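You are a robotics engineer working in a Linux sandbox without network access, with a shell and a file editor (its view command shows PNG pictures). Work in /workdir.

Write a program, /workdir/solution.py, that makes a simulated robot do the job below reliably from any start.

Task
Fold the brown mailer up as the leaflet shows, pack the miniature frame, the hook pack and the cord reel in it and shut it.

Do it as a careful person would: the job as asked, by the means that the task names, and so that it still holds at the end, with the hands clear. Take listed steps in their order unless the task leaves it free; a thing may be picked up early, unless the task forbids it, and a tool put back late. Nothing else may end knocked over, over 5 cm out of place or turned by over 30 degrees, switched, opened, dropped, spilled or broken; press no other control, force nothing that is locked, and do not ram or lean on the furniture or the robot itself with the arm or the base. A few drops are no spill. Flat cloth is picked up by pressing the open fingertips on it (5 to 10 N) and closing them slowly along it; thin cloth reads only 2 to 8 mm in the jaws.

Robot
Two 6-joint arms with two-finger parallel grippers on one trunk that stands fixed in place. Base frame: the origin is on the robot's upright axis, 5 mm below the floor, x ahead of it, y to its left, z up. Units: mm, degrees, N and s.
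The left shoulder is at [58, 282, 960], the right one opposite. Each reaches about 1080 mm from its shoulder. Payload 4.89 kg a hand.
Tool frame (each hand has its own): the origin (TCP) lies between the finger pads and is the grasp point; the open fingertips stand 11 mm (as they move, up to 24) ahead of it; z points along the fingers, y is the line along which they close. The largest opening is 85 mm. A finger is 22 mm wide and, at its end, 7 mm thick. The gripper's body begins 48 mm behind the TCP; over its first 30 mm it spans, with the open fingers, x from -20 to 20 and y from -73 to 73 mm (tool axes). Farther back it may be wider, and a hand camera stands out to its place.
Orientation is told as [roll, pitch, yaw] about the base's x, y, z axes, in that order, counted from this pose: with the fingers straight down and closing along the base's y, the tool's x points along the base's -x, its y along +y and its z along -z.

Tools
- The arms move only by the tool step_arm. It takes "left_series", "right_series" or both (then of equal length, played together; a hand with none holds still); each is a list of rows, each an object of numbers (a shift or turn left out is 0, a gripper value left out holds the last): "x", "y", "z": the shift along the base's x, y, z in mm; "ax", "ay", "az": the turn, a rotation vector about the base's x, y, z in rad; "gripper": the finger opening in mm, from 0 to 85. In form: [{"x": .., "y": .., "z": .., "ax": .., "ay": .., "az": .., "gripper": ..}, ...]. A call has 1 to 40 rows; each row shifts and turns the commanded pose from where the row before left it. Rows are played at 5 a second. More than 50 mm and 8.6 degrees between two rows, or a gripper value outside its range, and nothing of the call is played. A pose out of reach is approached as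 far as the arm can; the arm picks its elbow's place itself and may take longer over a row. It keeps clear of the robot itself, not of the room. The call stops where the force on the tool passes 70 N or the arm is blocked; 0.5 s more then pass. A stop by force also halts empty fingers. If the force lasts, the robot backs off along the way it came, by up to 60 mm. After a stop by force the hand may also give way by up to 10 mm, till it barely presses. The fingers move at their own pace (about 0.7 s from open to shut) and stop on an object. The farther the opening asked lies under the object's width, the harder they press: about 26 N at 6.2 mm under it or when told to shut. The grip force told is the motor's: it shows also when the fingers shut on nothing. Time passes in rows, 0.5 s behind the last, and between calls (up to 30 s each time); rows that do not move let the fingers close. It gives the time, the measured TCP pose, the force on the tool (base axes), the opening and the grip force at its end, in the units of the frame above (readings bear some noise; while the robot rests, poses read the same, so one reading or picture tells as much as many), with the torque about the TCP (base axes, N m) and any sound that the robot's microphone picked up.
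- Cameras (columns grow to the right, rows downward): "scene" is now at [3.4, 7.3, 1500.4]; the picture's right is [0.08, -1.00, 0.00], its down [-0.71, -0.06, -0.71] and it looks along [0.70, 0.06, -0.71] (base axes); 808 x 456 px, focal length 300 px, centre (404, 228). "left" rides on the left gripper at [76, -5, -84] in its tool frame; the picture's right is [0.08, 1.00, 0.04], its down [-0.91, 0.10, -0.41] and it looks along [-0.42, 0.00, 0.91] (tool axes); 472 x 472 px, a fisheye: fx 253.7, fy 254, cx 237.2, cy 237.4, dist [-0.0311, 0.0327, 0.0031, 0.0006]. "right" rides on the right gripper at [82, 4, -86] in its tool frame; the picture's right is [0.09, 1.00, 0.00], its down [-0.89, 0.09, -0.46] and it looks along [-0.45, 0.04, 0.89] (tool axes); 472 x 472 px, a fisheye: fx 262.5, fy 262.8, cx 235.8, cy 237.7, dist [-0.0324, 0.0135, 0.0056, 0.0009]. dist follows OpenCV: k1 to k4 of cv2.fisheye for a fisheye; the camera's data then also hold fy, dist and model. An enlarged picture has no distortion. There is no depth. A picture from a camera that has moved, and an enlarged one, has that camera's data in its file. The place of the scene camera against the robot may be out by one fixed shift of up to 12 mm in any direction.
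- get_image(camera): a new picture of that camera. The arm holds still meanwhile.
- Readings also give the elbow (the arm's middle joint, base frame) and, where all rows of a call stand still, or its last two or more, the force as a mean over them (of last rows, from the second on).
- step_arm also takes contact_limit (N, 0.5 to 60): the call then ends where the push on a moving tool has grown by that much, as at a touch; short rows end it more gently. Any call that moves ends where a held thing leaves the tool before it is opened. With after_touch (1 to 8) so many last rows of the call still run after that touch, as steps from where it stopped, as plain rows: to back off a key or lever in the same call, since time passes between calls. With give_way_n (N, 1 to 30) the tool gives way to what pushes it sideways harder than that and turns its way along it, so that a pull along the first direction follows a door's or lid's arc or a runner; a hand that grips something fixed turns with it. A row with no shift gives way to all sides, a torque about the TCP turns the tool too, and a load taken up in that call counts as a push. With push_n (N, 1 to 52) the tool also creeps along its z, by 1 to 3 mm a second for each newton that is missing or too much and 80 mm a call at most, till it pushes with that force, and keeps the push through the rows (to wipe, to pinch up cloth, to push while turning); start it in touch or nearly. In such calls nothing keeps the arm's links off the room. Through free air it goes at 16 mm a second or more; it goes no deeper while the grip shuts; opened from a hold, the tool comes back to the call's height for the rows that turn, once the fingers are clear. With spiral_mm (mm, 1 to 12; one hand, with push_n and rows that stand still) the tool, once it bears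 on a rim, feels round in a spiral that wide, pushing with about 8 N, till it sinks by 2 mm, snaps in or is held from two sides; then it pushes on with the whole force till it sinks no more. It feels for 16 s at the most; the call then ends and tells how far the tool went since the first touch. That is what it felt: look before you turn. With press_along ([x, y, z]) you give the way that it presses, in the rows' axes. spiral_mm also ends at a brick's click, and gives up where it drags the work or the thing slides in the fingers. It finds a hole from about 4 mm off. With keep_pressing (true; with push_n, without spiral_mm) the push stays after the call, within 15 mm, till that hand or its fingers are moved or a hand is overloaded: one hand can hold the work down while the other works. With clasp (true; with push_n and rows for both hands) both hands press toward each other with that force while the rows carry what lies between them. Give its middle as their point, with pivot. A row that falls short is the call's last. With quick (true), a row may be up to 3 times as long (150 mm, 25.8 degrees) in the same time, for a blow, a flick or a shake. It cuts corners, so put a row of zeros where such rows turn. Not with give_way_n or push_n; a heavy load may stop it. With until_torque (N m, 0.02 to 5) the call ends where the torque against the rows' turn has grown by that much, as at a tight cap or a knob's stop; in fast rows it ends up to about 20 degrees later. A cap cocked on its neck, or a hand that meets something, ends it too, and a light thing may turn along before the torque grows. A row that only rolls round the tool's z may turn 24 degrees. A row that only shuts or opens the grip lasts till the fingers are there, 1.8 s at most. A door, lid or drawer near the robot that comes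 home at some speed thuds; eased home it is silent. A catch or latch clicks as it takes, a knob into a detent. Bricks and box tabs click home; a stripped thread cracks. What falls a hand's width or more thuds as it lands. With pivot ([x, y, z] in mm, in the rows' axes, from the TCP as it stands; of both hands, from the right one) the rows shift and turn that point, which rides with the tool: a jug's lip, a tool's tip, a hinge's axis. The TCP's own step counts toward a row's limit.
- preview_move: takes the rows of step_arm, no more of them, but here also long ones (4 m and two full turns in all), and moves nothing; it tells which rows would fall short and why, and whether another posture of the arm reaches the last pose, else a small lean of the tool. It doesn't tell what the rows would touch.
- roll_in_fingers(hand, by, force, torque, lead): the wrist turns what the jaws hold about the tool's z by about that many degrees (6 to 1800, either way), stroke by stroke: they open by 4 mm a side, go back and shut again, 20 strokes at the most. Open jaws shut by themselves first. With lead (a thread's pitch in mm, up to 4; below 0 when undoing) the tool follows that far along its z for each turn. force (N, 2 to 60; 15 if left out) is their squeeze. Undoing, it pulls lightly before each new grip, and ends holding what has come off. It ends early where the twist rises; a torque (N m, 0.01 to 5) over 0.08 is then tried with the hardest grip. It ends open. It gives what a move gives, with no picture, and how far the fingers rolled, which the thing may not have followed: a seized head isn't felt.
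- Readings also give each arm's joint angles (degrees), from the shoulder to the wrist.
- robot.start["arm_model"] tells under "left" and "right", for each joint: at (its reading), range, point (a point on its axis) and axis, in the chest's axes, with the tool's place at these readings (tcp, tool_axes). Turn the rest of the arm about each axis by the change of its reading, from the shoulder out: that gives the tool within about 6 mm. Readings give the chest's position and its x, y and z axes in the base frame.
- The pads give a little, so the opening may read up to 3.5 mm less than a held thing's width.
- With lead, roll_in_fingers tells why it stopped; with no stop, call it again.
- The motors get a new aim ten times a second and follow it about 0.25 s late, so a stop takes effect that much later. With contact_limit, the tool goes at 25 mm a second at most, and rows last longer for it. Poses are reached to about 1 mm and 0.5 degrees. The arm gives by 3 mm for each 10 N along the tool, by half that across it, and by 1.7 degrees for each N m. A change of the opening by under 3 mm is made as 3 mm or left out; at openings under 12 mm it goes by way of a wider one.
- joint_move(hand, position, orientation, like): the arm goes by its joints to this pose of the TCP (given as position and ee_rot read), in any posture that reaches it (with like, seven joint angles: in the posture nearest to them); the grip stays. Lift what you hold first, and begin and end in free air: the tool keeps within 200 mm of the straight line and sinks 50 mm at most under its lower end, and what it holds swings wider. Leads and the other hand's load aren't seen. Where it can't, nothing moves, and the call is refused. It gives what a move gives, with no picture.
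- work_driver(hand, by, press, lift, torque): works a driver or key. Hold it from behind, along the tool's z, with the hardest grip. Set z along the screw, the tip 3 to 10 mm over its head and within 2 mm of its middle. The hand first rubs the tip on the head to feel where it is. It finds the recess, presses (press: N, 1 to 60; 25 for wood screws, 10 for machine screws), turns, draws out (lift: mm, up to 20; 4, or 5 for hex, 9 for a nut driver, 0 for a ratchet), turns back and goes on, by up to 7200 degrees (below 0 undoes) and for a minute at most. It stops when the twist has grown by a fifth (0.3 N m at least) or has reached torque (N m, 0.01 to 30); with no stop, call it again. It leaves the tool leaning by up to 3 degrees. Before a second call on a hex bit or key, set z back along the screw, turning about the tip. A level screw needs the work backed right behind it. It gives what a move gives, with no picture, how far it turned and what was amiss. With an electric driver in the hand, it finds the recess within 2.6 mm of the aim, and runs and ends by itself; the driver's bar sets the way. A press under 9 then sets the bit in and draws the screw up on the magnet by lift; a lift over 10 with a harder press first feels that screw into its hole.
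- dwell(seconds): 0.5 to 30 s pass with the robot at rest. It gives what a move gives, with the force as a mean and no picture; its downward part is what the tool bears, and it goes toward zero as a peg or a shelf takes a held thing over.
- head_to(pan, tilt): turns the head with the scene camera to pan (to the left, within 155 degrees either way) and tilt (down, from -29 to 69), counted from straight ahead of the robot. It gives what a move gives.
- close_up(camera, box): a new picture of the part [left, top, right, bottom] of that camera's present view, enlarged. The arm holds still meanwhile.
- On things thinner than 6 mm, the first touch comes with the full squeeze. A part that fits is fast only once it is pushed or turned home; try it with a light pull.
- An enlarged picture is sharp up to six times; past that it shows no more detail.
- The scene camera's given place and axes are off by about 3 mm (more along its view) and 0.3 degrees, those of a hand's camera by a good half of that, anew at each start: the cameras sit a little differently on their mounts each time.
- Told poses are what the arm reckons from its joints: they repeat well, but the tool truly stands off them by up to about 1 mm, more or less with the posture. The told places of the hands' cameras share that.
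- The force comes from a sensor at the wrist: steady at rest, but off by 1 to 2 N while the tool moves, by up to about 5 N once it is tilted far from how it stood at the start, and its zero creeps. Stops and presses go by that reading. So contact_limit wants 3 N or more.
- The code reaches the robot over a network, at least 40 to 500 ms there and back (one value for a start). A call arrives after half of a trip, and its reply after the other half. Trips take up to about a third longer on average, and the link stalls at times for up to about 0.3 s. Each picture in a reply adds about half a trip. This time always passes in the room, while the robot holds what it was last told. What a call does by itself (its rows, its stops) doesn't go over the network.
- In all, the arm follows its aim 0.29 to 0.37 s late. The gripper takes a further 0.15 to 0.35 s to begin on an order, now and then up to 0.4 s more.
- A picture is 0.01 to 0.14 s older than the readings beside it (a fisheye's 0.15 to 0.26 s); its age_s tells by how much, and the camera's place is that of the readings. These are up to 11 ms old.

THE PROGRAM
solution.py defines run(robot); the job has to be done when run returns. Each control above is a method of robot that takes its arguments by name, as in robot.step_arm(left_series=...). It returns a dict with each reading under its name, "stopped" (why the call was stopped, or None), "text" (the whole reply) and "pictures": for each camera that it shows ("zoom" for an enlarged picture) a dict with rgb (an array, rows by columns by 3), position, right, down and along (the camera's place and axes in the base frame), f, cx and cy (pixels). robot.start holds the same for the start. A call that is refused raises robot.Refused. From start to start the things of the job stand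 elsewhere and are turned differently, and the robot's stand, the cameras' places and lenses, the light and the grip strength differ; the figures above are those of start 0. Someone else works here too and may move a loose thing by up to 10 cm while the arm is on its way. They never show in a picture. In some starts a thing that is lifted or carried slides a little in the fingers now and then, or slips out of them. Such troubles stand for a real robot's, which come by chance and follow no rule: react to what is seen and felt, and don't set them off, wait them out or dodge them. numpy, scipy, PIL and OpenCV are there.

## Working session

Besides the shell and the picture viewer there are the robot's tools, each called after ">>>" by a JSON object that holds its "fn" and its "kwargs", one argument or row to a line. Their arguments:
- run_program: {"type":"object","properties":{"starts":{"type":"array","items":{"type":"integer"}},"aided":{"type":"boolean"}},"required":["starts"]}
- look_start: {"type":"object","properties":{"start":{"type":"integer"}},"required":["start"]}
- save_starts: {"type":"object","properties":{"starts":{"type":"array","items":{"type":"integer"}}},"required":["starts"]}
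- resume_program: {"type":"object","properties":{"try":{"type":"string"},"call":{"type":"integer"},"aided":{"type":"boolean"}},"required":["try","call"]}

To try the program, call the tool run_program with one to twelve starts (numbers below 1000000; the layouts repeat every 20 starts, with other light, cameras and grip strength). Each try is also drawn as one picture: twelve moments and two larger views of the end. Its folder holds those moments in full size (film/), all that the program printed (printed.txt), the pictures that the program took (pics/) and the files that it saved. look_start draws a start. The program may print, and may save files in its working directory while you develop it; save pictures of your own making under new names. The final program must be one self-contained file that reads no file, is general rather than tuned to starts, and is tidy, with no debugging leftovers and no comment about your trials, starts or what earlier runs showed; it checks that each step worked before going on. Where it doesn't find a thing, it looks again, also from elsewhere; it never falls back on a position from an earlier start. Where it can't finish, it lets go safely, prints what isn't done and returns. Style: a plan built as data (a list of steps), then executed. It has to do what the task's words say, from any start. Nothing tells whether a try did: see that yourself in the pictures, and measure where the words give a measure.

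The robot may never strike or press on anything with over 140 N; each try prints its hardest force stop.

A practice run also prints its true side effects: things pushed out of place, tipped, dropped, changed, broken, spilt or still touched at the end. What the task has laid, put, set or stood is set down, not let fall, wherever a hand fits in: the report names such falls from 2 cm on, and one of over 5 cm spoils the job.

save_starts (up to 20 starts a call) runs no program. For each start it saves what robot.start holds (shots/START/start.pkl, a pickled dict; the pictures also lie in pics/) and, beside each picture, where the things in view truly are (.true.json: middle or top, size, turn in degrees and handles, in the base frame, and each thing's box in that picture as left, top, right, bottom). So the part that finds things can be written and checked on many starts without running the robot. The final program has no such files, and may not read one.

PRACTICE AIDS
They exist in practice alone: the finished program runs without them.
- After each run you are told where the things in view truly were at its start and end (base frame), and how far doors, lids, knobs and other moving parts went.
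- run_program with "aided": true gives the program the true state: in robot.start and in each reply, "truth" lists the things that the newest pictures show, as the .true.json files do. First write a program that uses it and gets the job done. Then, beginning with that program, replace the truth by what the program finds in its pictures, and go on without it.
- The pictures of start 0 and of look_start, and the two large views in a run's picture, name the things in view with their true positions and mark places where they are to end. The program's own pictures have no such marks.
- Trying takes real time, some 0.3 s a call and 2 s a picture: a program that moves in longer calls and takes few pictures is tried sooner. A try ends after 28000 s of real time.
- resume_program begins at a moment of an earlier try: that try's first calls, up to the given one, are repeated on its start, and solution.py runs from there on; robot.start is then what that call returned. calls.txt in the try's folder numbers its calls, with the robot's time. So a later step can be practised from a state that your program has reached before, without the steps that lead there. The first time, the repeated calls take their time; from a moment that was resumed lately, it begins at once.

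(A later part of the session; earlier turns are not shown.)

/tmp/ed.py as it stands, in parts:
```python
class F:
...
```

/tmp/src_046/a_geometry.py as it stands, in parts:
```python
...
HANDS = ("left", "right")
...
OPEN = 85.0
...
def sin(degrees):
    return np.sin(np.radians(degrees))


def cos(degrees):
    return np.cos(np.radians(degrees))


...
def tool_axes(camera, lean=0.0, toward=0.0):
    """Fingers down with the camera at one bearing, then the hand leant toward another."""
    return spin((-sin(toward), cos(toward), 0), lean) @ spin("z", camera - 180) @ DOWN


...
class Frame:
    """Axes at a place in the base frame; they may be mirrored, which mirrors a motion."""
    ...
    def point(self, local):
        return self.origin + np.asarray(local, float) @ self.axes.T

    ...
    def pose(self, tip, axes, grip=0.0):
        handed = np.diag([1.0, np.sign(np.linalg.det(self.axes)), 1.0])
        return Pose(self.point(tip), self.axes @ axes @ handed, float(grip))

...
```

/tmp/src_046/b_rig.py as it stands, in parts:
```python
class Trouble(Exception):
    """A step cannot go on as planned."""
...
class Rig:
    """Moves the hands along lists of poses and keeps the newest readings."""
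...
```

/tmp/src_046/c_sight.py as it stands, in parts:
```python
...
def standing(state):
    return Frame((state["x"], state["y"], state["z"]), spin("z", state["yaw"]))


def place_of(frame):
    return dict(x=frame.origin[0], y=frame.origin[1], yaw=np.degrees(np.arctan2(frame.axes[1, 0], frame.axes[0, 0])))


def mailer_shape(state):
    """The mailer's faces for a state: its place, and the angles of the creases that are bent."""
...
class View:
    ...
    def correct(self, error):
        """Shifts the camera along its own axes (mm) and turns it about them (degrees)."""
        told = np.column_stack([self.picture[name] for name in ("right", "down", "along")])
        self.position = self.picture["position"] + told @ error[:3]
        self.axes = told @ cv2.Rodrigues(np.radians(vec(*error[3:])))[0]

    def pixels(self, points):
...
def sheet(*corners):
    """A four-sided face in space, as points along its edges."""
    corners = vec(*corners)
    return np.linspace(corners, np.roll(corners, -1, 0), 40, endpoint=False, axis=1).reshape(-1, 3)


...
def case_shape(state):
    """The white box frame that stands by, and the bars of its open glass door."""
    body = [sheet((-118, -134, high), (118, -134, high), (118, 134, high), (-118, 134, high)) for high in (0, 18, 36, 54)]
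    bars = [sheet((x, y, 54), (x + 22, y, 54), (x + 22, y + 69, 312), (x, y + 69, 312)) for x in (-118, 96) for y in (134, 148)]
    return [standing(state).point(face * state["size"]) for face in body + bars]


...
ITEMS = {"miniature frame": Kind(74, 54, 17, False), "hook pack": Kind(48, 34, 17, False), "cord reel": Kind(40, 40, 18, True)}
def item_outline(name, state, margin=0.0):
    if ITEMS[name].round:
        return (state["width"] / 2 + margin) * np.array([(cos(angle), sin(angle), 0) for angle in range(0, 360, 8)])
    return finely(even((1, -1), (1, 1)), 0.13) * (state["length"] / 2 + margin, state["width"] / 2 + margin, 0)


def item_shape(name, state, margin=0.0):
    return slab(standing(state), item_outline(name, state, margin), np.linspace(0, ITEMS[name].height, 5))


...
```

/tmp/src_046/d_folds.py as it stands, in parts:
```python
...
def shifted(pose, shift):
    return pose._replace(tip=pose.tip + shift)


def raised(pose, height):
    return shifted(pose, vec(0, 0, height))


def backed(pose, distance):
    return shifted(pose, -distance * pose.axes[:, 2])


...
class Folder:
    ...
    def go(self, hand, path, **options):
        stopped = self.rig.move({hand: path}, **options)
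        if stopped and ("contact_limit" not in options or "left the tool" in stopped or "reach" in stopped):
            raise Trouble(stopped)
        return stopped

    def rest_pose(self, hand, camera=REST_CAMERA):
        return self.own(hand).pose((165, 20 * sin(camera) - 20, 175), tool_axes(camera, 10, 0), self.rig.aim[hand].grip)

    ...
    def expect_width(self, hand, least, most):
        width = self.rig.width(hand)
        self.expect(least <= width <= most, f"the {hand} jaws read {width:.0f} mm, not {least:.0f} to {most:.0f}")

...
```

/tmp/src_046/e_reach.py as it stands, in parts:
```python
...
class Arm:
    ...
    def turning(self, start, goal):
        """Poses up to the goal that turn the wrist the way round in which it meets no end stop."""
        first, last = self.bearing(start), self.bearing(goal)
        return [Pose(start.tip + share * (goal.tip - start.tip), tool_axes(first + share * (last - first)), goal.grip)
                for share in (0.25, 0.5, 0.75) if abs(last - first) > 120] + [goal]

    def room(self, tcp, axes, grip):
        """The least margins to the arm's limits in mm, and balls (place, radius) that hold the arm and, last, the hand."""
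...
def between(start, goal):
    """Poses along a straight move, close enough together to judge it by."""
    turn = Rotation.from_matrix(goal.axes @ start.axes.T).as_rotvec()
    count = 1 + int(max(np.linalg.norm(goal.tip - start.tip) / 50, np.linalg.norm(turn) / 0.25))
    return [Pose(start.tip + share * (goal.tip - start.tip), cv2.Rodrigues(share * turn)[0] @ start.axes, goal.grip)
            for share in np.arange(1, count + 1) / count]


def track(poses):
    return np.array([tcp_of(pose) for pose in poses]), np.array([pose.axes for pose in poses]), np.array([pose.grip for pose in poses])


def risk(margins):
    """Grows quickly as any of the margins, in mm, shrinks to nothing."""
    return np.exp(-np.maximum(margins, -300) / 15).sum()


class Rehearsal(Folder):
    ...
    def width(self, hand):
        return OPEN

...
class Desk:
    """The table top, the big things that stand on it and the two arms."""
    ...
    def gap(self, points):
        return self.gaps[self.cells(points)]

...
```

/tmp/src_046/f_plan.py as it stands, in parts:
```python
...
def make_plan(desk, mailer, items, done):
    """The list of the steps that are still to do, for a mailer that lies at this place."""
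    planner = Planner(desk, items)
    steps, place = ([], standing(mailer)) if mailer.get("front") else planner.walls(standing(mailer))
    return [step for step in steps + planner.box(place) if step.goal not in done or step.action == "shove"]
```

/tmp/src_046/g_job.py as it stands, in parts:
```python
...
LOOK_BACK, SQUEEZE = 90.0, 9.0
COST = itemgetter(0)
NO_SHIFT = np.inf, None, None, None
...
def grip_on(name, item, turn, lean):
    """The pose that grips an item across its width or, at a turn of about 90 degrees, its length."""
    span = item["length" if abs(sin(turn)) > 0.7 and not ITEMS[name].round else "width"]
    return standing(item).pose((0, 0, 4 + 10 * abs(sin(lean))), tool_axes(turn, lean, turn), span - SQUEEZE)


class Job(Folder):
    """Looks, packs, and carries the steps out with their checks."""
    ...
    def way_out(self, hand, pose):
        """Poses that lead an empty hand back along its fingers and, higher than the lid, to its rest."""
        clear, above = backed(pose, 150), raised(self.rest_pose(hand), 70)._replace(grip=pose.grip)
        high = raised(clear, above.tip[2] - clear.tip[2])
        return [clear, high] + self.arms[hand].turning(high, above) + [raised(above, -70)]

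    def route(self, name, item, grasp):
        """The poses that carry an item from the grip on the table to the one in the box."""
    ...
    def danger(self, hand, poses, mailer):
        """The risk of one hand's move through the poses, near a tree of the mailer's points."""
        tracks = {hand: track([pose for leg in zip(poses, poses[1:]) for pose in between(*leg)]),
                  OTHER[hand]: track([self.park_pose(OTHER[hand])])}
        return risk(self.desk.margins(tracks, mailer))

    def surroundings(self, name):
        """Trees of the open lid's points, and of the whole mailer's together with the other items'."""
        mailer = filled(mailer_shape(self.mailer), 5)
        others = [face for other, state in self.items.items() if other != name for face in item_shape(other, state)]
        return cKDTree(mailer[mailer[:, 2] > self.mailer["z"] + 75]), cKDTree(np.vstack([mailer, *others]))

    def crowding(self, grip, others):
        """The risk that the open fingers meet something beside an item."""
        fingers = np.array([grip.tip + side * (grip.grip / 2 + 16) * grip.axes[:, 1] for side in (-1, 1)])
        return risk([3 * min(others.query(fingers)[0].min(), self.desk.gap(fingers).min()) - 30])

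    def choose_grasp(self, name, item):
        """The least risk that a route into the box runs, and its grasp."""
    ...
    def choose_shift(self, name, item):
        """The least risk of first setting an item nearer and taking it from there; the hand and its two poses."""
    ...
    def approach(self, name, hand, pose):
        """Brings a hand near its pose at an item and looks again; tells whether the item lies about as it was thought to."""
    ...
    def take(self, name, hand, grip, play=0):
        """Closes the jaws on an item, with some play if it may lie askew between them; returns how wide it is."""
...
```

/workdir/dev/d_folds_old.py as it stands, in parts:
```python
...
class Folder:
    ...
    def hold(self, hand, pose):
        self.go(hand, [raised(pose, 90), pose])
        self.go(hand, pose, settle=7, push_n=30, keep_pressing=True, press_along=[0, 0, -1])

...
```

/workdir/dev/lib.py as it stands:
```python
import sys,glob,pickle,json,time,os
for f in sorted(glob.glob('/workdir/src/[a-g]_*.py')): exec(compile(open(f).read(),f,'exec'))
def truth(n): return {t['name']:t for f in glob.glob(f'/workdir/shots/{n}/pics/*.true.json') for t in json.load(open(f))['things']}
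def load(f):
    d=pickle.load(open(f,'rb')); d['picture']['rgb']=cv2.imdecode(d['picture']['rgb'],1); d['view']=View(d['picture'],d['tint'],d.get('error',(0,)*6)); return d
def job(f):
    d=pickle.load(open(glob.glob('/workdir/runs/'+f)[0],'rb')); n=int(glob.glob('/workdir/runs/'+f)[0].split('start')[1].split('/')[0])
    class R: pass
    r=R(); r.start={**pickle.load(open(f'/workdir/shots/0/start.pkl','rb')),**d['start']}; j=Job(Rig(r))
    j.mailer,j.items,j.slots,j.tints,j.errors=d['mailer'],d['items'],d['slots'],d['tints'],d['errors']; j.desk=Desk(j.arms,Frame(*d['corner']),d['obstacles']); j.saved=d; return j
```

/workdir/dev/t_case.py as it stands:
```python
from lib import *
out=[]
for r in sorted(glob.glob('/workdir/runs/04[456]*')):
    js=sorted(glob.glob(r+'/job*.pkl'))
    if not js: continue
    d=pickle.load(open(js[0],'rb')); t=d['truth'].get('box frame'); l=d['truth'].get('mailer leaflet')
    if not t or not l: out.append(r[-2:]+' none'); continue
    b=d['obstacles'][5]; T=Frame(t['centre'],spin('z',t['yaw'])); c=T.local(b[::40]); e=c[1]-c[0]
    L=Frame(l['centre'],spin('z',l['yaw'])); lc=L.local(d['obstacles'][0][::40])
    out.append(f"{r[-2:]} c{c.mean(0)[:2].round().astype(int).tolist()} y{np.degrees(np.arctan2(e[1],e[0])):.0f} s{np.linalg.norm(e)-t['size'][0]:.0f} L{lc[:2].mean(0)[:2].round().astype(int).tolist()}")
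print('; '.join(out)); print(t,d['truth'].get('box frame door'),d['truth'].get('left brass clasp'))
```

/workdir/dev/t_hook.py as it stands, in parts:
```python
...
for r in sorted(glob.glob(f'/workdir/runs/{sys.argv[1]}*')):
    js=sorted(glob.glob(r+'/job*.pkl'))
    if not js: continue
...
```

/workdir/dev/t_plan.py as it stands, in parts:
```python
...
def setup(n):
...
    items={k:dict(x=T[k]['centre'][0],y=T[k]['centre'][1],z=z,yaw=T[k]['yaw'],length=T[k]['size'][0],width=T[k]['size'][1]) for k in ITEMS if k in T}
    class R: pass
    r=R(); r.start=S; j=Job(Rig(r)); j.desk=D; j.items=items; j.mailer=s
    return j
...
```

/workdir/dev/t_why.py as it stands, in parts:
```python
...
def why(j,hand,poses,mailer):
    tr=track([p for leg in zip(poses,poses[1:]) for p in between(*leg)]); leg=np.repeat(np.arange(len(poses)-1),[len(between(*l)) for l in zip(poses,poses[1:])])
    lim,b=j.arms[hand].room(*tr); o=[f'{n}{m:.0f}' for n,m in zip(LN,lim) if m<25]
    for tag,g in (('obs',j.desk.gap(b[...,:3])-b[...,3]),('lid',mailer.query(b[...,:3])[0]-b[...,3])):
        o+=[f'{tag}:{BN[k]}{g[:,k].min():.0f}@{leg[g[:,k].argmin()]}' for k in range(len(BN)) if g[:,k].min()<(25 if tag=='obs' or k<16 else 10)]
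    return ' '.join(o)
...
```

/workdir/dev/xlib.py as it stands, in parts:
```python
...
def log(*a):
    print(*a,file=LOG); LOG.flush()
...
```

View /workdir/dev/m.png

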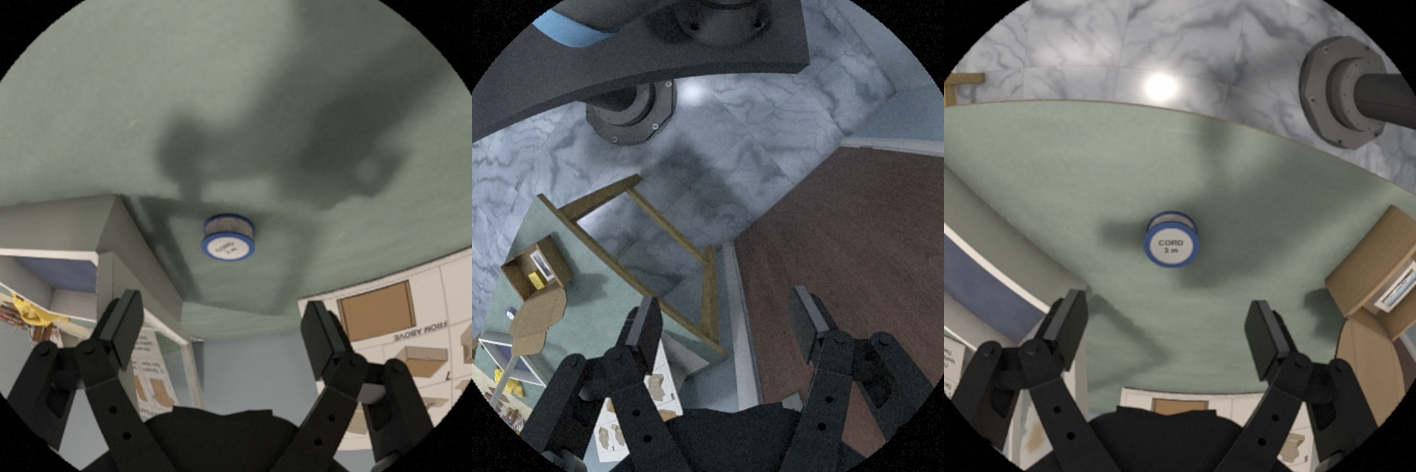

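```bash
cd /workdir/dev && sed -i "s/if not t: out/if not t or not l: out/" t_case.py && python3 t_case.py
```

```text
40 none; 42 none; 43 none; 45 none; 46 none; 47 none; 49 none; 55 none; 41 none; 47 none; 48 none; 49 none; 51 none; 52 none; 56 none; 57 none; 58 none; 41 none; 59 none; 60 none; 62 none; 63 none; 64 none; 65 none; 66 none; 70 none; 73 none; 74 c[13, 6] y1 s-1 L[8, -91]; 75 none
None None {'name': 'left brass clasp', 'centre': [779.0, -417.0, 779.0], 'handles': [[768.0, -419.0, 780.0]], 'moves': 'turns', 'axis': [0.17, -0.99, 0.0], 'pivot': [797.0, -413.0, 776.0], 'now': 80.0, 'shut_open': [0.0, 80.0]}
```

```bash
cd /workdir/dev && cat > t_case.py <<'E'
from lib import *
ims=[]
for r in sorted(glob.glob('/workdir/runs/'+sys.argv[1]+'*')):
    js=sorted(glob.glob(r+'/job*.pkl'))
    if not js: continue
    d=pickle.load(open(js[0],'rb')); v=load(sorted(glob.glob(r+'/v*scene.pkl'))[0])['view']; v.correct(d['errors']['scene'])
    im=cv2.resize(v.rgb,None,fx=2,fy=2)
    for f in d['obstacles'][:1]+d['obstacles'][5:6]+d['obstacles'][8:9]+d['obstacles'][-2:-1]: cv2.polylines(im,[np.int32(v.pixels(f)*2)],True,(255,0,0),1)
    x,y=np.int32(v.pixels(d['obstacles'][8]).mean(0)*2); im=np.pad(im,((300,300),(300,300),(0,0)))[y+100:y+400,x+100:x+440].copy(); cv2.putText(im,r[-2:],(3,20),0,.7,(255,255,0),2); ims.append(im)
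ims+=[ims[0]*0]*(-len(ims)%4)
cv2.imwrite('m.png',np.vstack([np.hstack(ims[i:i+4]) for i in range(0,len(ims),4)])[...,::-1])
E
python3 t_case.py 046
```

```text
(no output)
```

View /workdir/dev/m.png

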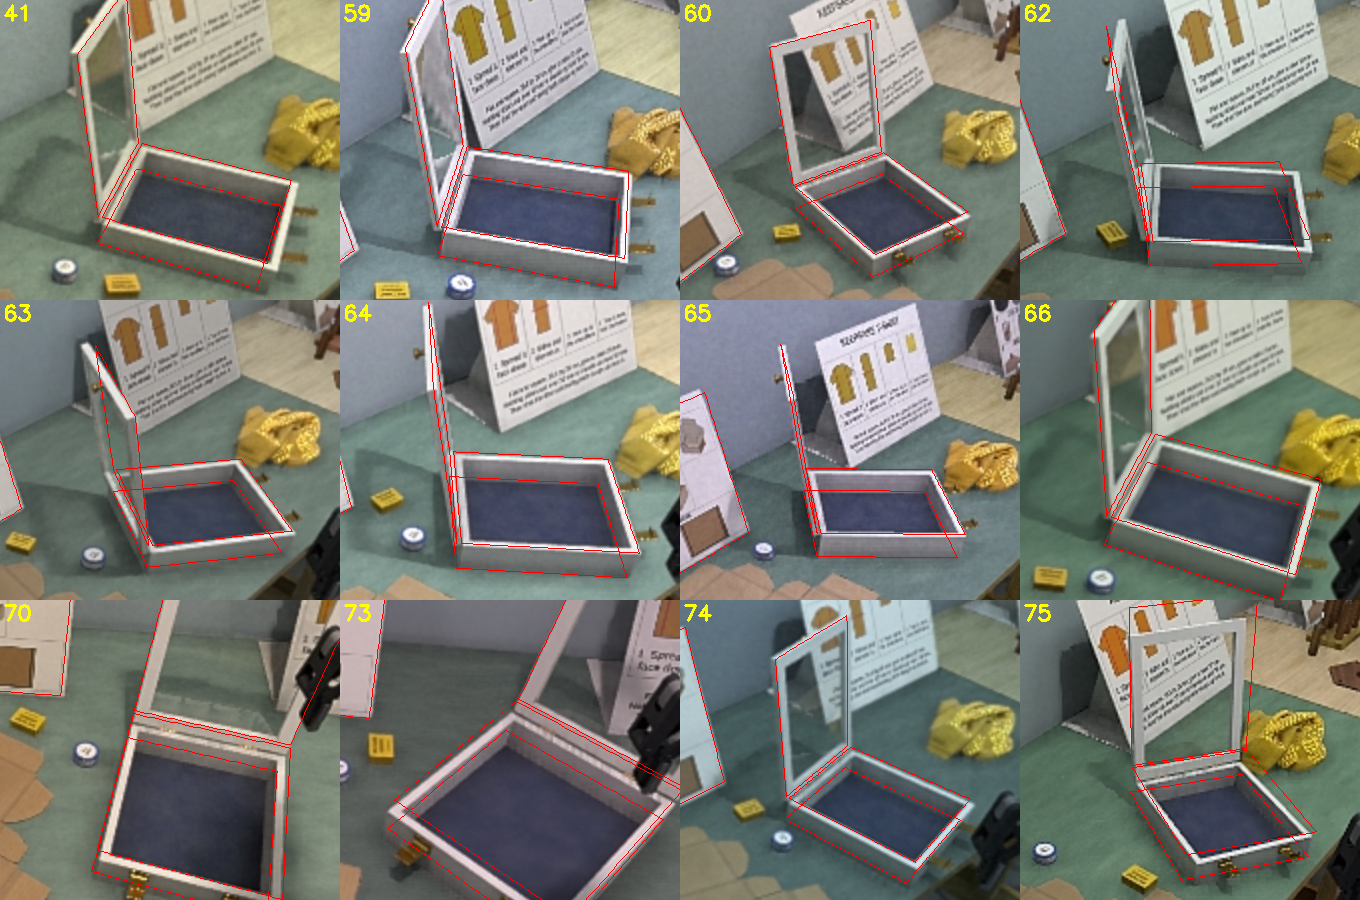

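```bash
cd /workdir/dev && cat p.sh t_plan.py; python3 - <<'E'
import pickle,glob
for f in sorted(glob.glob('/workdir/runs/046_start7[04]/job0*.pkl'))[::4][:2]:
    d=pickle.load(open(f,'rb'))['truth']; print(d.get('box frame'),d.get('box frame door'))
E
```

```text
cd /workdir/dev; export OMP_NUM_THREADS=1; (python3 t_plan.py 0 1 22 23 4 5 6 7 8 9 > /tmp/a.txt 2>&1 &  python3 t_plan.py 10 11 12 13 14 15 36 17 18 19 > /tmp/b.txt 2>&1; wait); cat /tmp/a.txt; grep -q Traceback /tmp/a.txt || cat /tmp/b.txt
from lib import *
N9='far near bench j6 sing s1 s2 s3 obst'.split()
def worst(mg,n=9): i=np.argmin(mg); return f"{'lrx'[i//n]}.{(N9+['armbox','box'])[i%n] if i<2*n else ''} {mg[i]:.0f}"
def setup(n):
    T=truth(n); m=T['brown mailer']; S=pickle.load(open(f'/workdir/shots/{n}/start.pkl','rb')); v=View(S['pictures']['scene'],None,(0,)*6)
    z=m['foot_top_z'][0]; s,_=find_blank(v,z); v=View(v.picture,table_tint(v,s),(0,)*6); C=find_corner(v,s); D=Desk({h:Arm(S,h) for h in HANDS},C,find_obstacles(v,C))
    items={k:dict(x=T[k]['centre'][0],y=T[k]['centre'][1],z=z,yaw=T[k]['yaw'],length=T[k]['size'][0],width=T[k]['size'][1]) for k in ITEMS if k in T}
    class R: pass
    r=R(); r.start=S; j=Job(Rig(r)); j.desk=D; j.items=items; j.mailer=s
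    return j
if __name__=='__main__':
  for n in map(int,sys.argv[1:]):
    j=setup(n); D,s,items=j.desk,j.mailer,j.items; z=s['z']; t=time.time()
    P=make_plan(D,s,items,[]); mid=standing(s).point((0,0,190))
    out=[worst(D.margins({h:track([Pose(mid+(0,y,0),tool_axes(c),OPEN) for c in(110,180,250)]+[j.rest_pose(h),j.park_pose(h)]) for h,y in zip(HANDS,(130,-130))}))]
    F=standing(s)
    if P[0].action=='shove':
        d,tn,sc=P.pop(0).arguments; E=along_arc(F,d,tn); ps=pushers([F,E],sc,4); F=E
        out.append(f"{d} {tn} {[(a[0],b) for a,b in sc]} {worst(D.margins({h:track(ps[h]) for h in HANDS}))} it{Planner(D,items).items.query([p.tip for h in HANDS for p in ps[h]])[0].min():.0f}")
    for st in(P[:2],P[2:3],P[3:12]+P[15:-1]):
        if st[0].hold.arguments: F=standing({**st[0].hold.arguments[0],'z':z})
        mg=D.margins(Rehearsal([q._replace(hold=q.hold._replace(arguments=(HOME,)*len(q.hold.arguments))) for q in st]).placed(F))
        out.append(f"{st[-1].hand[0]}{sum(st[-1].arguments)} {worst(mg)}"+f" {D.corner.local(F.origin)[:2].round().astype(int)} {place_of(F)['yaw']-place_of(D.corner)['yaw']:.0f}"*(len(st)>1))
    t=time.time()-t; j.mailer={**s,**P[3].hold.arguments[0]}
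    for q in P[:12]: j.mailer.update(q.leaves)
    if not os.environ.get('K'): print(n,round(t),' | '.join(out[1:]),flush=True); continue
    out=[]
    for k in list(items):
        c,g=j.choose_grasp(k,items[k]); o=f"{g.hand[0]}{g.lean}{'ORL'[int(g.lane)]}{'^'*(g.lift==100)} {c:.1f}"
        for _ in range(2):
          if c>.9:
            t0=time.time(); d,h,f,l=j.choose_shift(k,items[k]); o+=f" >{d:.1f} ({time.time()-t0:.0f}s)"
            if d>c: break
            o+=f' {h[0]}{np.degrees(np.arccos(-f.axes[2,2])):.0f}'; items[k].update(place_of(Frame(l.tip,l.axes@f.axes.T@standing(items[k]).axes))); c,g=j.choose_grasp(k,items[k]); o+=f" {g.hand[0]}{g.lean}{'ORL'[int(g.lane)]}{'^'*(g.lift==100)} {c:.1f}"
        if c>.7:
            rt=j.route(k,items[k],g); rt=j.way_out(g.hand,rt[0])[::-1]+rt
            o+=' '+worst(D.margins({g.hand:track([p for l in zip(rt,rt[1:]) for p in between(*l)]),OTHER[g.hand]:track([j.park_pose(OTHER[g.hand])])},j.surroundings(k)[0]),11)
        out.append(o); items.pop(k)
    print(n,round(t),' | '.join(out),flush=True)
{'name': 'box frame', 'centre': [503.0, -342.0, 758.0], 'size': [234.0, 266.0, 53.0], 'yaw': -112.0, 'tilt': 0, 'foot_top_z': [732.0, 785.0]} {'name': 'box frame door', 'centre': [667.0, -408.0, 914.0], 'handles': [[713.0, -427.0, 1027.0]], 'moves': 'turns', 'axis': [0.37, 0.93, 0.0], 'pivot': [628.0, -392.0, 785.0], 'now': 105.0, 'shut_open': [0.0, 105.0]}
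{'name': 'box frame', 'centre': [832.0, -434.0, 775.0], 'size': [223.0, 254.0, 50.0], 'yaw': -45.0, 'tilt': 0, 'foot_top_z': [749.0, 800.0]} {'name': 'box frame door', 'centre': [951.0, -314.0, 924.0], 'handles': [[985.0, -280.0, 1032.0]], 'moves': 'turns', 'axis': [-0.71, 0.7, 0.0], 'pivot': [923.0, -343.0, 800.0], 'now': 105.0, 'shut_open': [0.0, 105.0]}
```

```bash
cd /workdir/dev && mkdir -p bench && cat > mk_bench.py <<'E'
from t_plan import *
def save(n,j,t): pickle.dump(dict(mailer=j.mailer,items=j.items,corner=(j.desk.corner.origin,j.desk.corner.axes),obstacles=j.desk.obstacles,start={k:j.rig.robot.start[k] for k in('arm_model','chest position')}),open(f'bench/{n:03d}.pkl','wb'))
k=int(sys.argv[1])
for n in range(k,40,2):
    j=setup(n); P=make_plan(j.desk,j.mailer,j.items,[]); P=[q for q in P if q.action!='shove']; j.mailer={**j.mailer,**P[3].hold.arguments[0]}
    for q in P[:12]: j.mailer.update(q.leaves)
    save(n,j,0)
for r in sorted(glob.glob('/workdir/runs/04[456]*'))[k::2]:
    for f in sorted(glob.glob(r+'/job*.pkl')):
        if 'miniature' in pickle.load(open(f,'rb'))['plan'][0][0]: save(int(r[-2:]),job(f.split('/runs/')[1]),0); break
E
export OMP_NUM_THREADS=1; time (python3 mk_bench.py 0 & python3 mk_bench.py 1; wait); ls bench | wc -l
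```

```text
66
real	3m12.036s
user	5m51.294s
sys	0m1.751s
```

```bash
cd /workdir/dev && cat > t_hard.py <<'E'
from t_why import *
S0=pickle.load(open(f'/workdir/shots/0/start.pkl','rb'))
def bench(n,name=None):
    d=pickle.load(open(f'/workdir/dev/bench/{n:03d}.pkl','rb'))
    class R: pass
    r=R(); r.start={**S0,**d['start']}; j=Job(Rig(r)); j.mailer,j.items=d['mailer'],d['items']; j.desk=Desk(j.arms,Frame(*d['corner']),d['obstacles'])
    for k in list(ITEMS)[:list(ITEMS).index(name)] if name else (): j.items.pop(k,0)
    return j
ALL=sorted(int(f[:3]) for f in os.listdir('/workdir/dev/bench'))
if __name__=='__main__':
    from multiprocessing import Pool
    def one(n):
        j=bench(n); o=[]
        for k in list(j.items): o.append((n,k,j.choose_grasp(k,j.items[k])[0])); j.items.pop(k)
        return o
    R=sum(Pool(2).map(one,ALL),[]); pickle.dump(R,open('hard.pkl','wb'))
    print(len(R),' '.join(f'{n}{k[0]}:{c:.1f}' for n,k,c in R if c>.9))
E
export OMP_NUM_THREADS=1; time python3 t_hard.py
cat > /tmp/t2.py <<'E'
import sys; sys.path.insert(0,'/workdir/dev')
from t_hard import *
from multiprocessing import Pool
def way2(j,hand,pose,drift):
    clear, above = backed(pose, 100), raised(j.rest_pose(hand), 70)._replace(grip=pose.grip)
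    d=(above.tip-clear.tip)*(1,1,0); high=shifted(raised(clear, above.tip[2] - clear.tip[2]),drift*d/np.linalg.norm(d))
    return [clear, high] + j.arms[hand].turning(high, above) + [raised(above, -70)]
def one(a):
    n,name,c=a; j=bench(n,name); item=j.items[name]; mailer,others=j.surroundings(name); G=[]
    for hand,turn,lean in product(HANDS,range(0,360,10),(15,32,-15,-30,-42,-54)):
        ext=item['width'] if name[0]=='c' else item['length']*abs(sin(turn))+item['width']*abs(cos(turn))
        if ext>74: continue
        grip=grip_on(name,item,turn,lean)._replace(grip=ext+4); cr=j.crowding(grip._replace(grip=ext-9),others)
        g0=j.danger(hand,[backed(grip,100),grip],mailer)+cr
        if g0<8: G.append((j.danger(hand,j.way_out(hand,grip)[::-1]+[grip],mailer)+cr,min(j.danger(hand,way2(j,hand,grip,d)[::-1]+[grip],mailer) for d in(0,70,140))+cr,g0,hand,turn,lean,grip))
    b=min(G,key=itemgetter(1)); w=min((way2(j,b[3],b[6],d) for d in(0,70,140)),key=lambda w:j.danger(b[3],w[::-1]+[b[6]],mailer))
    return f"{n}{name[0]} {c:.1f}: old {min([g[0] for g in G if g[4]%90 in(0,20,70)]+[99]):.1f} all {min(g[0] for g in G):.1f} way {b[1]:.1f} grip {min(g[2] for g in G):.1f} {b[3][0]}{b[5]} "+why(j,b[3],[b[6]]*2+w,mailer)*int(b[1]>.7)
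print('\n'.join(Pool(2).map(one,[a for a in pickle.load(open('/workdir/dev/hard.pkl','rb')) if a[2]>1.9])))
E
time python3 /tmp/t2.py
```

```text
198 0h:23.9 0c:0.9 2h:3.3 3m:1.1 3h:11.3 3c:2.0 4h:1.8 4c:1.7 5c:1.1 7h:3.2 9c:1.2 11m:1.8 12h:1.2 12c:5.7 14h:1.3 16m:1.9 17h:1.3 20h:19.8 23m:1.1 23h:13.1 23c:2.3 24h:1.2 24c:2.9 25c:2.6 27h:2.8 28m:1.5 29c:1.6 31m:8.3 32h:1.2 32c:8.8 34h:1.2 36m:1.8 37h:2.3 40h:24.4 42h:39.4 43m:1.1 43h:6.6 43c:1.8 45c:2.1 47h:4.0 48m:1.4 49c:1.2 51m:1.6 52c:9.9 56m:1.2 57h:2.6 57c:1.1 60h:22.5 62h:39.5 63m:2.0 63h:6.1 63c:1.6 64h:3.0 64c:2.3 65c:2.6 74h:1.4
0h 23.9: old 2.6 all 1.1 way 1.1 grip 1.1 l-30 j623 obs:w116@0 obs:knA21@0
2h 3.3: old 0.7 all 0.7 way 0.7 grip 0.7 l-30 
3h 11.3: old 0.5 all 0.5 way 0.4 grip 0.4 l15 
3c 2.0: old 1.1 all 0.6 way 0.6 grip 0.6 l-42 
7h 3.2: old 1.1 all 1.1 way 1.0 grip 0.8 r15 far19 obs:body18@0 obs:cam17@0 obs:box20@0
12c 5.7: old 1.1 all 0.9 way 0.9 grip 0.9 l32 obs:w124@0 obs:box17@0
16m 1.9: old 0.1 all 0.1 way 0.1 grip 0.1 l-42 
20h 19.8: old 2.8 all 0.8 way 0.8 grip 0.8 l32 obs:w124@0
23h 13.1: old 0.8 all 0.7 way 0.6 grip 0.6 l15 
23c 2.3: old 1.0 all 1.0 way 0.8 grip 0.7 r15 obs:fore22@0 obs:w1219@1 obs:wrist23@0 obs:body17@2 obs:box16@2
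24c 2.9: old 0.7 all 0.4 way 0.4 grip 0.4 l32 
25c 2.6: old 2.2 all 1.2 way 1.2 grip 1.2 l32 far9
27h 2.8: old 0.8 all 0.7 way 0.7 grip 0.7 l15 
31m 8.3: old 7.5 all 4.4 way 0.6 grip 0.6 l32 
32c 8.8: old 1.7 all 1.7 way 1.7 grip 1.7 l32 obs:w124@0 obs:body14@0 obs:box2@0 obs:fA23@1
37h 2.3: old 1.1 all 1.1 way 1.1 grip 1.1 l15 obs:w115@0 obs:knB16@0
40h 24.4: old 2.8 all 0.6 way 0.6 grip 0.6 l32 
42h 39.4: old 2.1 all 1.5 way 1.5 grip 1.5 l32 obs:fore15@0 obs:w16@0 obs:box22@0 obs:knA13@0 obs:fA23@1 obs:knB15@0
43h 6.6: old 0.6 all 0.6 way 0.5 grip 0.5 l15 
45c 2.1: old 2.8 all 1.2 way 1.2 grip 1.2 r-54 obs:knB13@0
47h 4.0: old 1.8 all 1.3 way 0.9 grip 0.8 r15 obs:cam17@0 obs:knB22@0 obs:fB23@0
52c 9.9: old 1.1 all 1.0 way 1.0 grip 1.0 l32 obs:w124@0 obs:body23@0 obs:box12@0
57h 2.6: old 1.9 all 1.1 way 1.1 grip 1.1 r15 obs:knB22@0 obs:fB23@0
60h 22.5: old 2.7 all 0.9 way 0.9 grip 0.9 l-30 j623 obs:w124@0
62h 39.5: old 1.8 all 1.8 way 1.8 grip 1.8 l32 obs:w110@0 obs:box25@2 obs:knA4@0 obs:fA22@0 obs:knB13@0
63m 2.0: old 2.0 all 2.0 way 2.0 grip 2.0 l-42 obs:fA10@0
63h 6.1: old 0.8 all 0.7 way 0.6 grip 0.6 l15 
64h 3.0: old 2.4 all 1.7 way 1.8 grip 1.8 l-30 far20 obs:fore19@0 obs:w110@0 obs:knA4@0 obs:fA23@1
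64c 2.3: old 0.6 all 0.6 way 0.6 grip 0.6 l32 
65c 2.6: old 4.0 all 1.4 way 1.3 grip 1.3 r-54 obs:cam22@0 obs:knB12@0
real	1m47.809s
user	3m18.088s
sys	0m1.315s

real	0m16.127s
user	0m30.670s
sys	0m0.367s
```

```bash
cd /workdir && cat > /tmp/e5.py <<'E'
from ed import F
f=F('src/e_reach.py')
f('''        balls += [(tcp + along * z + side * (grip[:, None] / 2 + out) * y, radius)
                  for side in (-1, 1) for along, out, radius in ((-45, 24, 20), (8, 4, 14))]
''','''        balls += [(tcp + along * z + side * out * y, radius) for side in (-1, 1)
                  for along, out, radius in ((-75, 50, 20), (-36, grip[:, None] / 2 + 18, 20), (8, grip[:, None] / 2 + 4, 14))]
''')
f("HAND_BALLS = 7","HAND_BALLS = 9")
f.save()
f=F('src/c_sight.py')
f.between('''    door = standing(case).point(''','''    wall = standing(leaflet)''','''    door = [standing(case).point(face * case["size"]) for face in (sheet((-118, 148, 54), (118, 148, 54), (118, 217, 312), (-118, 217, 312)),
                                                                   sheet((-8, 210, 295), (8, 210, 295), (8, 236, 295), (-8, 236, 295)))]
''')
f("case_shape(case) + [door, wall]","case_shape(case) + door + [wall]")
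f("the wall behind it and the box frame.","the wall behind it, and the box frame with its door and knob.")
f.save()
f=F('src/g_job.py')
f("LOOK_BACK, SQUEEZE = 90.0, 9.0","LOOK_BACK, PLAY, SQUEEZE = 90.0, 18.0, 9.0")
f("NO_SHIFT = np.inf, None, None, None","NO_SHIFT = np.inf, None")
f.between('''    """The pose that grips an item across''','''

class Job''','''    """The pose of the open jaws round an item, with the camera at that turn from its length."""
    span = np.ptp(item_outline(name, item) @ (sin(turn), cos(turn), 0))
    return standing(item).pose((0, 0, 4 + 10 * abs(sin(lean))), tool_axes(turn, lean, turn), min(span + PLAY, OPEN))
''')
f("self.tints, self.items, self.slots, self.desk = {}, {}, {}, None","self.tints, self.items, self.slots, self.blocked, self.desk = {}, {}, {}, [], None")
f("clear, above = backed(pose, 150), raised","clear, above = backed(pose, LOOK_BACK), raised")
f("self.way_out(hand, backed(self.rig.aim[hand], -90))","self.way_out(hand, backed(self.rig.aim[hand], -30))")
f.between('''        """The risk that the open fingers meet''','''
    def choose_grasp''','''        """The risk that the open fingers meet something beside an item, as they have done at the blocked poses."""
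        fingers = np.array([grip.tip + side * (grip.grip / 2 + 3) * grip.axes[:, 1] for side in (-1, 1)])
        return (risk([3 * min(others.query(fingers)[0].min(), self.desk.gap(fingers).min()) - 30])
                + 2 * sum(np.linalg.norm(backed(grip, 100).tip - backed(pose, 100).tip) < 20 for pose in self.blocked))
''')
f.between('''        """The least risk of first setting''','''        for toward, distance, turn in''','''        """The least risk of first setting an item nearer and taking it from there; the hand, its grip and its last pose."""
        mailer, others = self.surroundings(name)
        grips, options = [], [NO_SHIFT]
        for hand, turn, lean in product(HANDS, range(0, 360, 10), (12, 22, 32, -15, -28, -41, -54)):
            grip = grip_on(name, item, turn, lean)
            if grip.grip < OPEN:
                cost = self.danger(hand, self.way_out(hand, grip)[::-1] + [grip], mailer) + self.crowding(grip, others)
                grips.append((cost + abs(lean) / 300 + (grip.grip - PLAY - item["width"]) / 100, grip, hand, turn, lean))
''')
f("(70, 140), (0,)","(70, 130, 190), (0,)")
f("np.outer((0.4, 0.7, 1), shift)","np.outer(np.linspace(30 / distance, 1, 6), shift)")
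f("for cost, hand, first in sorted(grips, key=COST)[:3]:","for cost, first, hand, *hold in sorted(grips, key=COST)[:6]:")
f("ways.append((cost, hand, first, last))","ways.append((cost, (hand, *hold, last)))")
f("cost, *way = min(ways, key=COST)","cost, way = min(ways, key=COST)")
f("1 + after / 3), *way))","1 + after / 3), way))")
f('''        pose = pose._replace(grip=OPEN)
        self.go(hand, self.way_out(hand, pose)[::-1] + [backed(pose, LOOK_BACK)])
''','''        self.go(hand, self.way_out(hand, pose)[::-1])
''')
f.between('''    def take(self''','''        self.items[name] = {**item, **place_of(Frame(last.tip''','''    def take(self, name, item, hand, grip):
        """Brings the open jaws round an item and closes them; returns how wide it is between them."""
        if self.go(hand, grip, contact_limit=8):
            self.blocked.append(grip)
            raise Trouble(f"the fingers met something on their way round the {name}")
        self.go(hand, grip._replace(grip=item["width"] - SQUEEZE), settle=3)
        self.expect_width(hand, item["width"] - 7, grip.grip - PLAY + 6)
        return self.rig.width(hand) + 1

    def keeping_grip(self, hand, poses):
        return [pose._replace(grip=self.rig.aim[hand].grip) for pose in poses]

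    def set_nearer(self, name, hand, turn, lean, last):
        if not self.approach(name, hand, grip_on(name, self.items[name], turn, lean)):
            return
        item = self.items.pop(name)
        first = grip_on(name, item, turn, lean)
        free = last._replace(grip=min(self.take(name, item, hand, first) + 16, OPEN))
        self.go(hand, self.keeping_grip(hand, [raised(first, 5), raised(last, 5), last]), step=12, holding=True)
        self.go(hand, [free] * 4 + self.way_out(hand, free))
''')
f("shift_cost, *shift = self","shift_cost, shift = self")
f("elif cost > 3:","elif cost > 6:")
f('''        grip = self.route(name, item, grasp)[0]
        item["width"] = self.take(name, hand, grip)
        *way, down = (pose._replace(grip=grip.grip) for pose in self.route(name, item, grasp)[1:])
''','''        item["width"] = self.take(name, item, hand, self.route(name, item, grasp)[0])
        *way, down = self.keeping_grip(hand, self.route(name, item, grasp)[1:])
''')
f.save()
f=F('dev/xlib.py')
f.between("        g=Job.choose_shift(s,name,item);","    def approach","        g=Job.choose_shift(s,name,item); log('  # shift',round(g[0],1),g[1] and (g[1][:3],(g[1][3].tip-standing(item).origin)[:2].round().tolist())); return g\n")
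f.save()
E
cat /tmp/ed.py; PYTHONPATH=/tmp python3 /tmp/e5.py; sed -n '/def grip_on/,/def views/p' src/g_job.py | head -12
```

```text
class F:
    def __init__(s,n): s.p='/workdir/'+n; s.s=open(s.p).read()
    def __call__(s,a,b):
        assert s.s.count(a)==1,(a,s.s.count(a)); s.s=s.s.replace(a,b)
    def between(s,a,z,b):
        assert s.s.count(a)==1,(a,s.s.count(a)); i=s.s.index(a); j=s.s.index(z,i+len(a)); s.s=s.s[:i]+b+s.s[j:]
    def save(s): open(s.p,'w').write(s.s)
def grip_on(name, item, turn, lean):
    """The pose of the open jaws round an item, with the camera at that turn from its length."""
    span = np.ptp(item_outline(name, item) @ (sin(turn), cos(turn), 0))
    return standing(item).pose((0, 0, 4 + 10 * abs(sin(lean))), tool_axes(turn, lean, turn), min(span + PLAY, OPEN))


class Job(Folder):
    """Looks, packs, and carries the steps out with their checks."""

    def __init__(self, rig):
        super().__init__(rig)
        self.arms = {hand: Arm(rig.robot.start, hand) for hand in HANDS}
```

```bash
cd /workdir/dev && cat > t_shift.py <<'E'
from t_hard import *
from multiprocessing import Pool
def one(a):
    n,k,c=a; j=bench(n,k); it=j.items[k]; o=f'{n}{k[0]}'; t0=time.time(); mailer,_=j.surroundings(k)
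    for _ in range(4):
        c,g=j.choose_grasp(k,it); o+=f' g{c:.1f}'
        if c<=.9: break
        d,w=j.choose_shift(k,it)
        if d>=c: o+=f'(s{d:.1f})'; break
        h,turn,lean,l=w; f=grip_on(k,it,turn,lean); W=j.way_out(h,f)[::-1]+[f,l]+j.way_out(h,l); e=j.danger(h,W,mailer); o+=f' s{d:.1f}/{e:.1f}{h[0]}{lean}'
        if e>2: o+=' ['+why(j,h,W,mailer)+']'
        it.update(place_of(Frame(l.tip,l.axes@f.axes.T@standing(it).axes)))
    if c>2: r=j.route(k,it,g); o+=' ['+why(j,g.hand,j.way_out(g.hand,r[0])[::-1]+r,mailer)+']'
    return o+(f' {time.time()-t0:.0f}s' if time.time()-t0>20 else '')
print(' | '.join(Pool(2).map(one,[a for a in pickle.load(open('/workdir/dev/hard.pkl','rb')) if a[2]>float(sys.argv[1])],1)))
E
sed -i 's/if m<25\]/if m<15]/; s/<(25 if tag/<(15 if tag/; s/.knA.,.fA.,.knB.,.fB./"dA","knA","fA","dB","knB","fB"/' t_why.py
export OMP_NUM_THREADS=1; python3 t_hard.py | cut -c1-20; time timeout 450 python3 t_shift.py 1.6
```

```text
198 0h:31.1 0c:1.4 2
0h g31.1 s3.1/1.0l22 g1.2(s2.0) | 2h g4.2 s2.5/1.1l-28 g0.7 | 3m g1.7(s2.1) | 3h g7.8 s2.4/0.8l22 g1.1 s1.0/0.1l-28 g0.6 27s | 3c g2.8 s2.3/1.5r32 g0.1 23s | 4h g2.2(s2.7) [obs:w12@3 obs:dA12@3 obs:knA8@3] | 4c g2.2 s1.0/0.4l32 g0.2 | 5c g3.4 s1.8/1.2r-54 g0.1 32s | 7h g3.3 s2.7/1.5l12 g0.7 | 9c g1.5(s2.7) | 11m g2.5(s3.5) [obs:cam4@8 obs:knB0@6] | 12h g1.7(s2.1) | 12c g7.7 s2.7/1.0l32 g0.7 | 16m g2.0 s1.1/0.3l-15 g0.6 | 17h g1.6(s3.2) | 20h g25.3 s2.5/0.7l22 g1.1(s1.8) | 23m g2.5(s2.8) [obs:fA0@3] | 23h g13.5 s3.7/1.1l22 g2.5 s1.6/0.3l-41 g0.7 24s | 23c g2.9(s3.0) [obs:body9@5 obs:box4@5 obs:dA12@4 obs:knA2@1 obs:fA3@1] 24s | 24c g4.3 s1.4/0.8l32 g0.2 | 25c g5.0 s3.5/1.8r22 g0.1 31s | 27h g2.9 s2.3/1.0l12 g0.7 | 29c g1.7(s2.9) | 31m g8.7(sinf) [far3 obs:w3-7@5 obs:wrist-8@5 obs:flange-9@5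 obs:body-13@4 obs:cam-18@8 obs:box2@4 obs:dB-20@5 obs:knB-20@5 obs:fB-14@4] | 32c g8.9 s2.9/1.8l32 g0.3 | 36m g1.9 s0.8/0.4l-28 g0.2 | 37h g2.9(s4.8) [obs:dA10@2 lid:box7@11] | 40h g30.3 s2.5/0.7l22 g1.0(s1.3) | 42h g39.5 s7.0/3.4l32 [obs:fore10@3 obs:w12@3 obs:knA8@3 obs:fA-4@1] g2.4 s1.5/0.6r-54 g0.3 27s | 43m g2.2(s2.8) [obs:fB3@3] | 43h g6.1 s2.7/0.9l22 g1.1 s1.0/0.2l-28 g0.6 | 43c g2.5 s2.0/1.1r22 g0.1 24s | 45c g3.8 s2.1/1.5r-54 g0.1 27s | 47h g3.6 s3.1/1.8l12 g0.6 | 51m g2.3(s2.9) [obs:cam2@8 obs:knB2@6] | 52c g9.9 s2.1/1.2l32 g0.3 | 57h g3.1(s6.3) [obs:w313@3 obs:wrist13@3 obs:cam4@3 obs:dA2@2 obs:knA12@1] | 60h g31.8 s2.8/0.9l22 g1.1(s1.8) | 62h g39.5 s9.5/3.5l32 [obs:fore10@3 obs:w1-6@3 obs:knA0@1 obs:fA-4@1 obs:knB10@4] g8.7 s3.0/1.2l22 g1.1 s0.8/0.3l-15 g0.4 22s | 63m g3.4 s3.3/2.0l22 g0.4 | 63h g5.4 s2.9/1.1l22 g1.0 s1.0/0.1l-28 g0.5 25s | 63c g1.7(s2.0) 21s | 64h g3.1(s3.9) [far12 obs:w1-3@3 obs:dB-3@3 obs:knB8@5 obs:fB14@5] | 64c g3.4 s1.6/0.8l32 g0.2 | 65c g3.8(s4.0) [far7] 28s
real	5m57.891s
user	11m34.047s
sys	0m1.405s
```

```bash
cd /workdir/dev && cat > t_map.py <<'E'
from t_hard import *
ims=[]
for a in sys.argv[1:]:
    n=int(a[:-1]); k=[x for x in ITEMS if x[0]==a[-1]][0]; j=bench(n,k); it=j.items[k]; mailer,others=j.surroundings(k)
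    im=np.full((450,450,3),255,np.uint8); P=lambda p:np.int32(np.stack([225-.45*(p[...,1]-j.mailer['y']),450-.45*(p[...,0]-250)],-1))
    for f in j.desk.obstacles: cv2.polylines(im,[P(f)],True,(120,120,120),1)
    for f in mailer_shape(j.mailer): cv2.polylines(im,[P(f)],True,(0,90,160),1)
    for q,s in j.items.items(): cv2.fillPoly(im,[P(item_shape(q,s)[0])],(0,0,255) if q==k else (255,0,0))
    G=[]
    for hand,turn,lean in product(HANDS,range(0,360,10),(12,22,32,-15,-28,-41,-54)):
        g=grip_on(k,it,turn,lean)
        if g.grip<OPEN: G.append((j.danger(hand,j.way_out(hand,g)[::-1]+[g],mailer)+j.crowding(g,others),j.danger(hand,[backed(g,90),g],mailer)+j.crowding(g,others),hand,turn,lean,g))
    for i,c in ((1,(200,200,0)),(0,(0,170,0))):
        b=min(G,key=itemgetter(i)); g=b[5]; w=[g]+j.way_out(b[2],g); print(a,f'{b[0]:.1f} {b[1]:.1f}',*b[2:5],round(j.crowding(g,others),1),why(j,b[2],[g]+w,mailer))
        cv2.polylines(im,[P(np.array([p.tip for p in w]))],False,c,1)
    for ball in j.arms[b[2]].room(*track([g]))[1][0][7:]: cv2.circle(im,tuple(P(ball).tolist()),int(ball[3]*.45),c,1)
    cv2.putText(im,a,(3,20),0,.7,(0,0,0),2); ims.append(im)
ims+=[ims[0]*0]*(-len(ims)%3)
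cv2.imwrite('m.png',np.vstack([np.hstack(ims[i:i+3]) for i in range(0,len(ims),3)]))
E
python3 t_map.py 31m 42h 62h 64h 57h 37h
```

```text
31m 10.7 1.1 left 180 32 0.0 far-18 obs:w39@1 obs:wrist2@2 obs:flange-4@2 obs:body-5@2 obs:box10@2 obs:dB-20@2 obs:knB-20@2 obs:fB-4@2
31m 7.5 7.5 right 180 -54 0.0 obs:flange5@0 obs:body-9@1 obs:cam-8@1 obs:dB-20@1 obs:knB-20@1 obs:fB-14@2
42h 3.1 1.2 left 90 22 0.0 far10 obs:w110@0 obs:body-3@2 obs:box-3@2 obs:dA10@2 obs:knA0@2 obs:fA-4@2
42h 2.7 1.9 left 100 32 0.0 obs:fore10@0 obs:w12@0 obs:knA8@0 obs:fA-4@2
62h 5.3 1.6 left 100 22 0.0 obs:w113@0 obs:body-0@2 obs:box-6@2 obs:dA-10@2 obs:knA-10@2 obs:fA-14@2
62h 2.9 2.9 left 100 32 0.0 obs:fore10@0 obs:w1-6@0 obs:knA0@2 obs:fA-4@2
64h 2.0 2.0 left 10 32 0.0 obs:w16@0 obs:dB2@0 obs:knB2@0 obs:fB14@1
64h 2.0 2.0 left 10 32 0.0 obs:w16@0 obs:dB2@0 obs:knB2@0 obs:fB14@1
57h 2.1 1.2 right 40 12 0.2 far1
57h 1.5 1.4 left 50 12 0.1 obs:fB10@0
37h 1.2 1.1 left 70 12 0.0 
37h 1.2 1.1 left 70 12 0.0 
```

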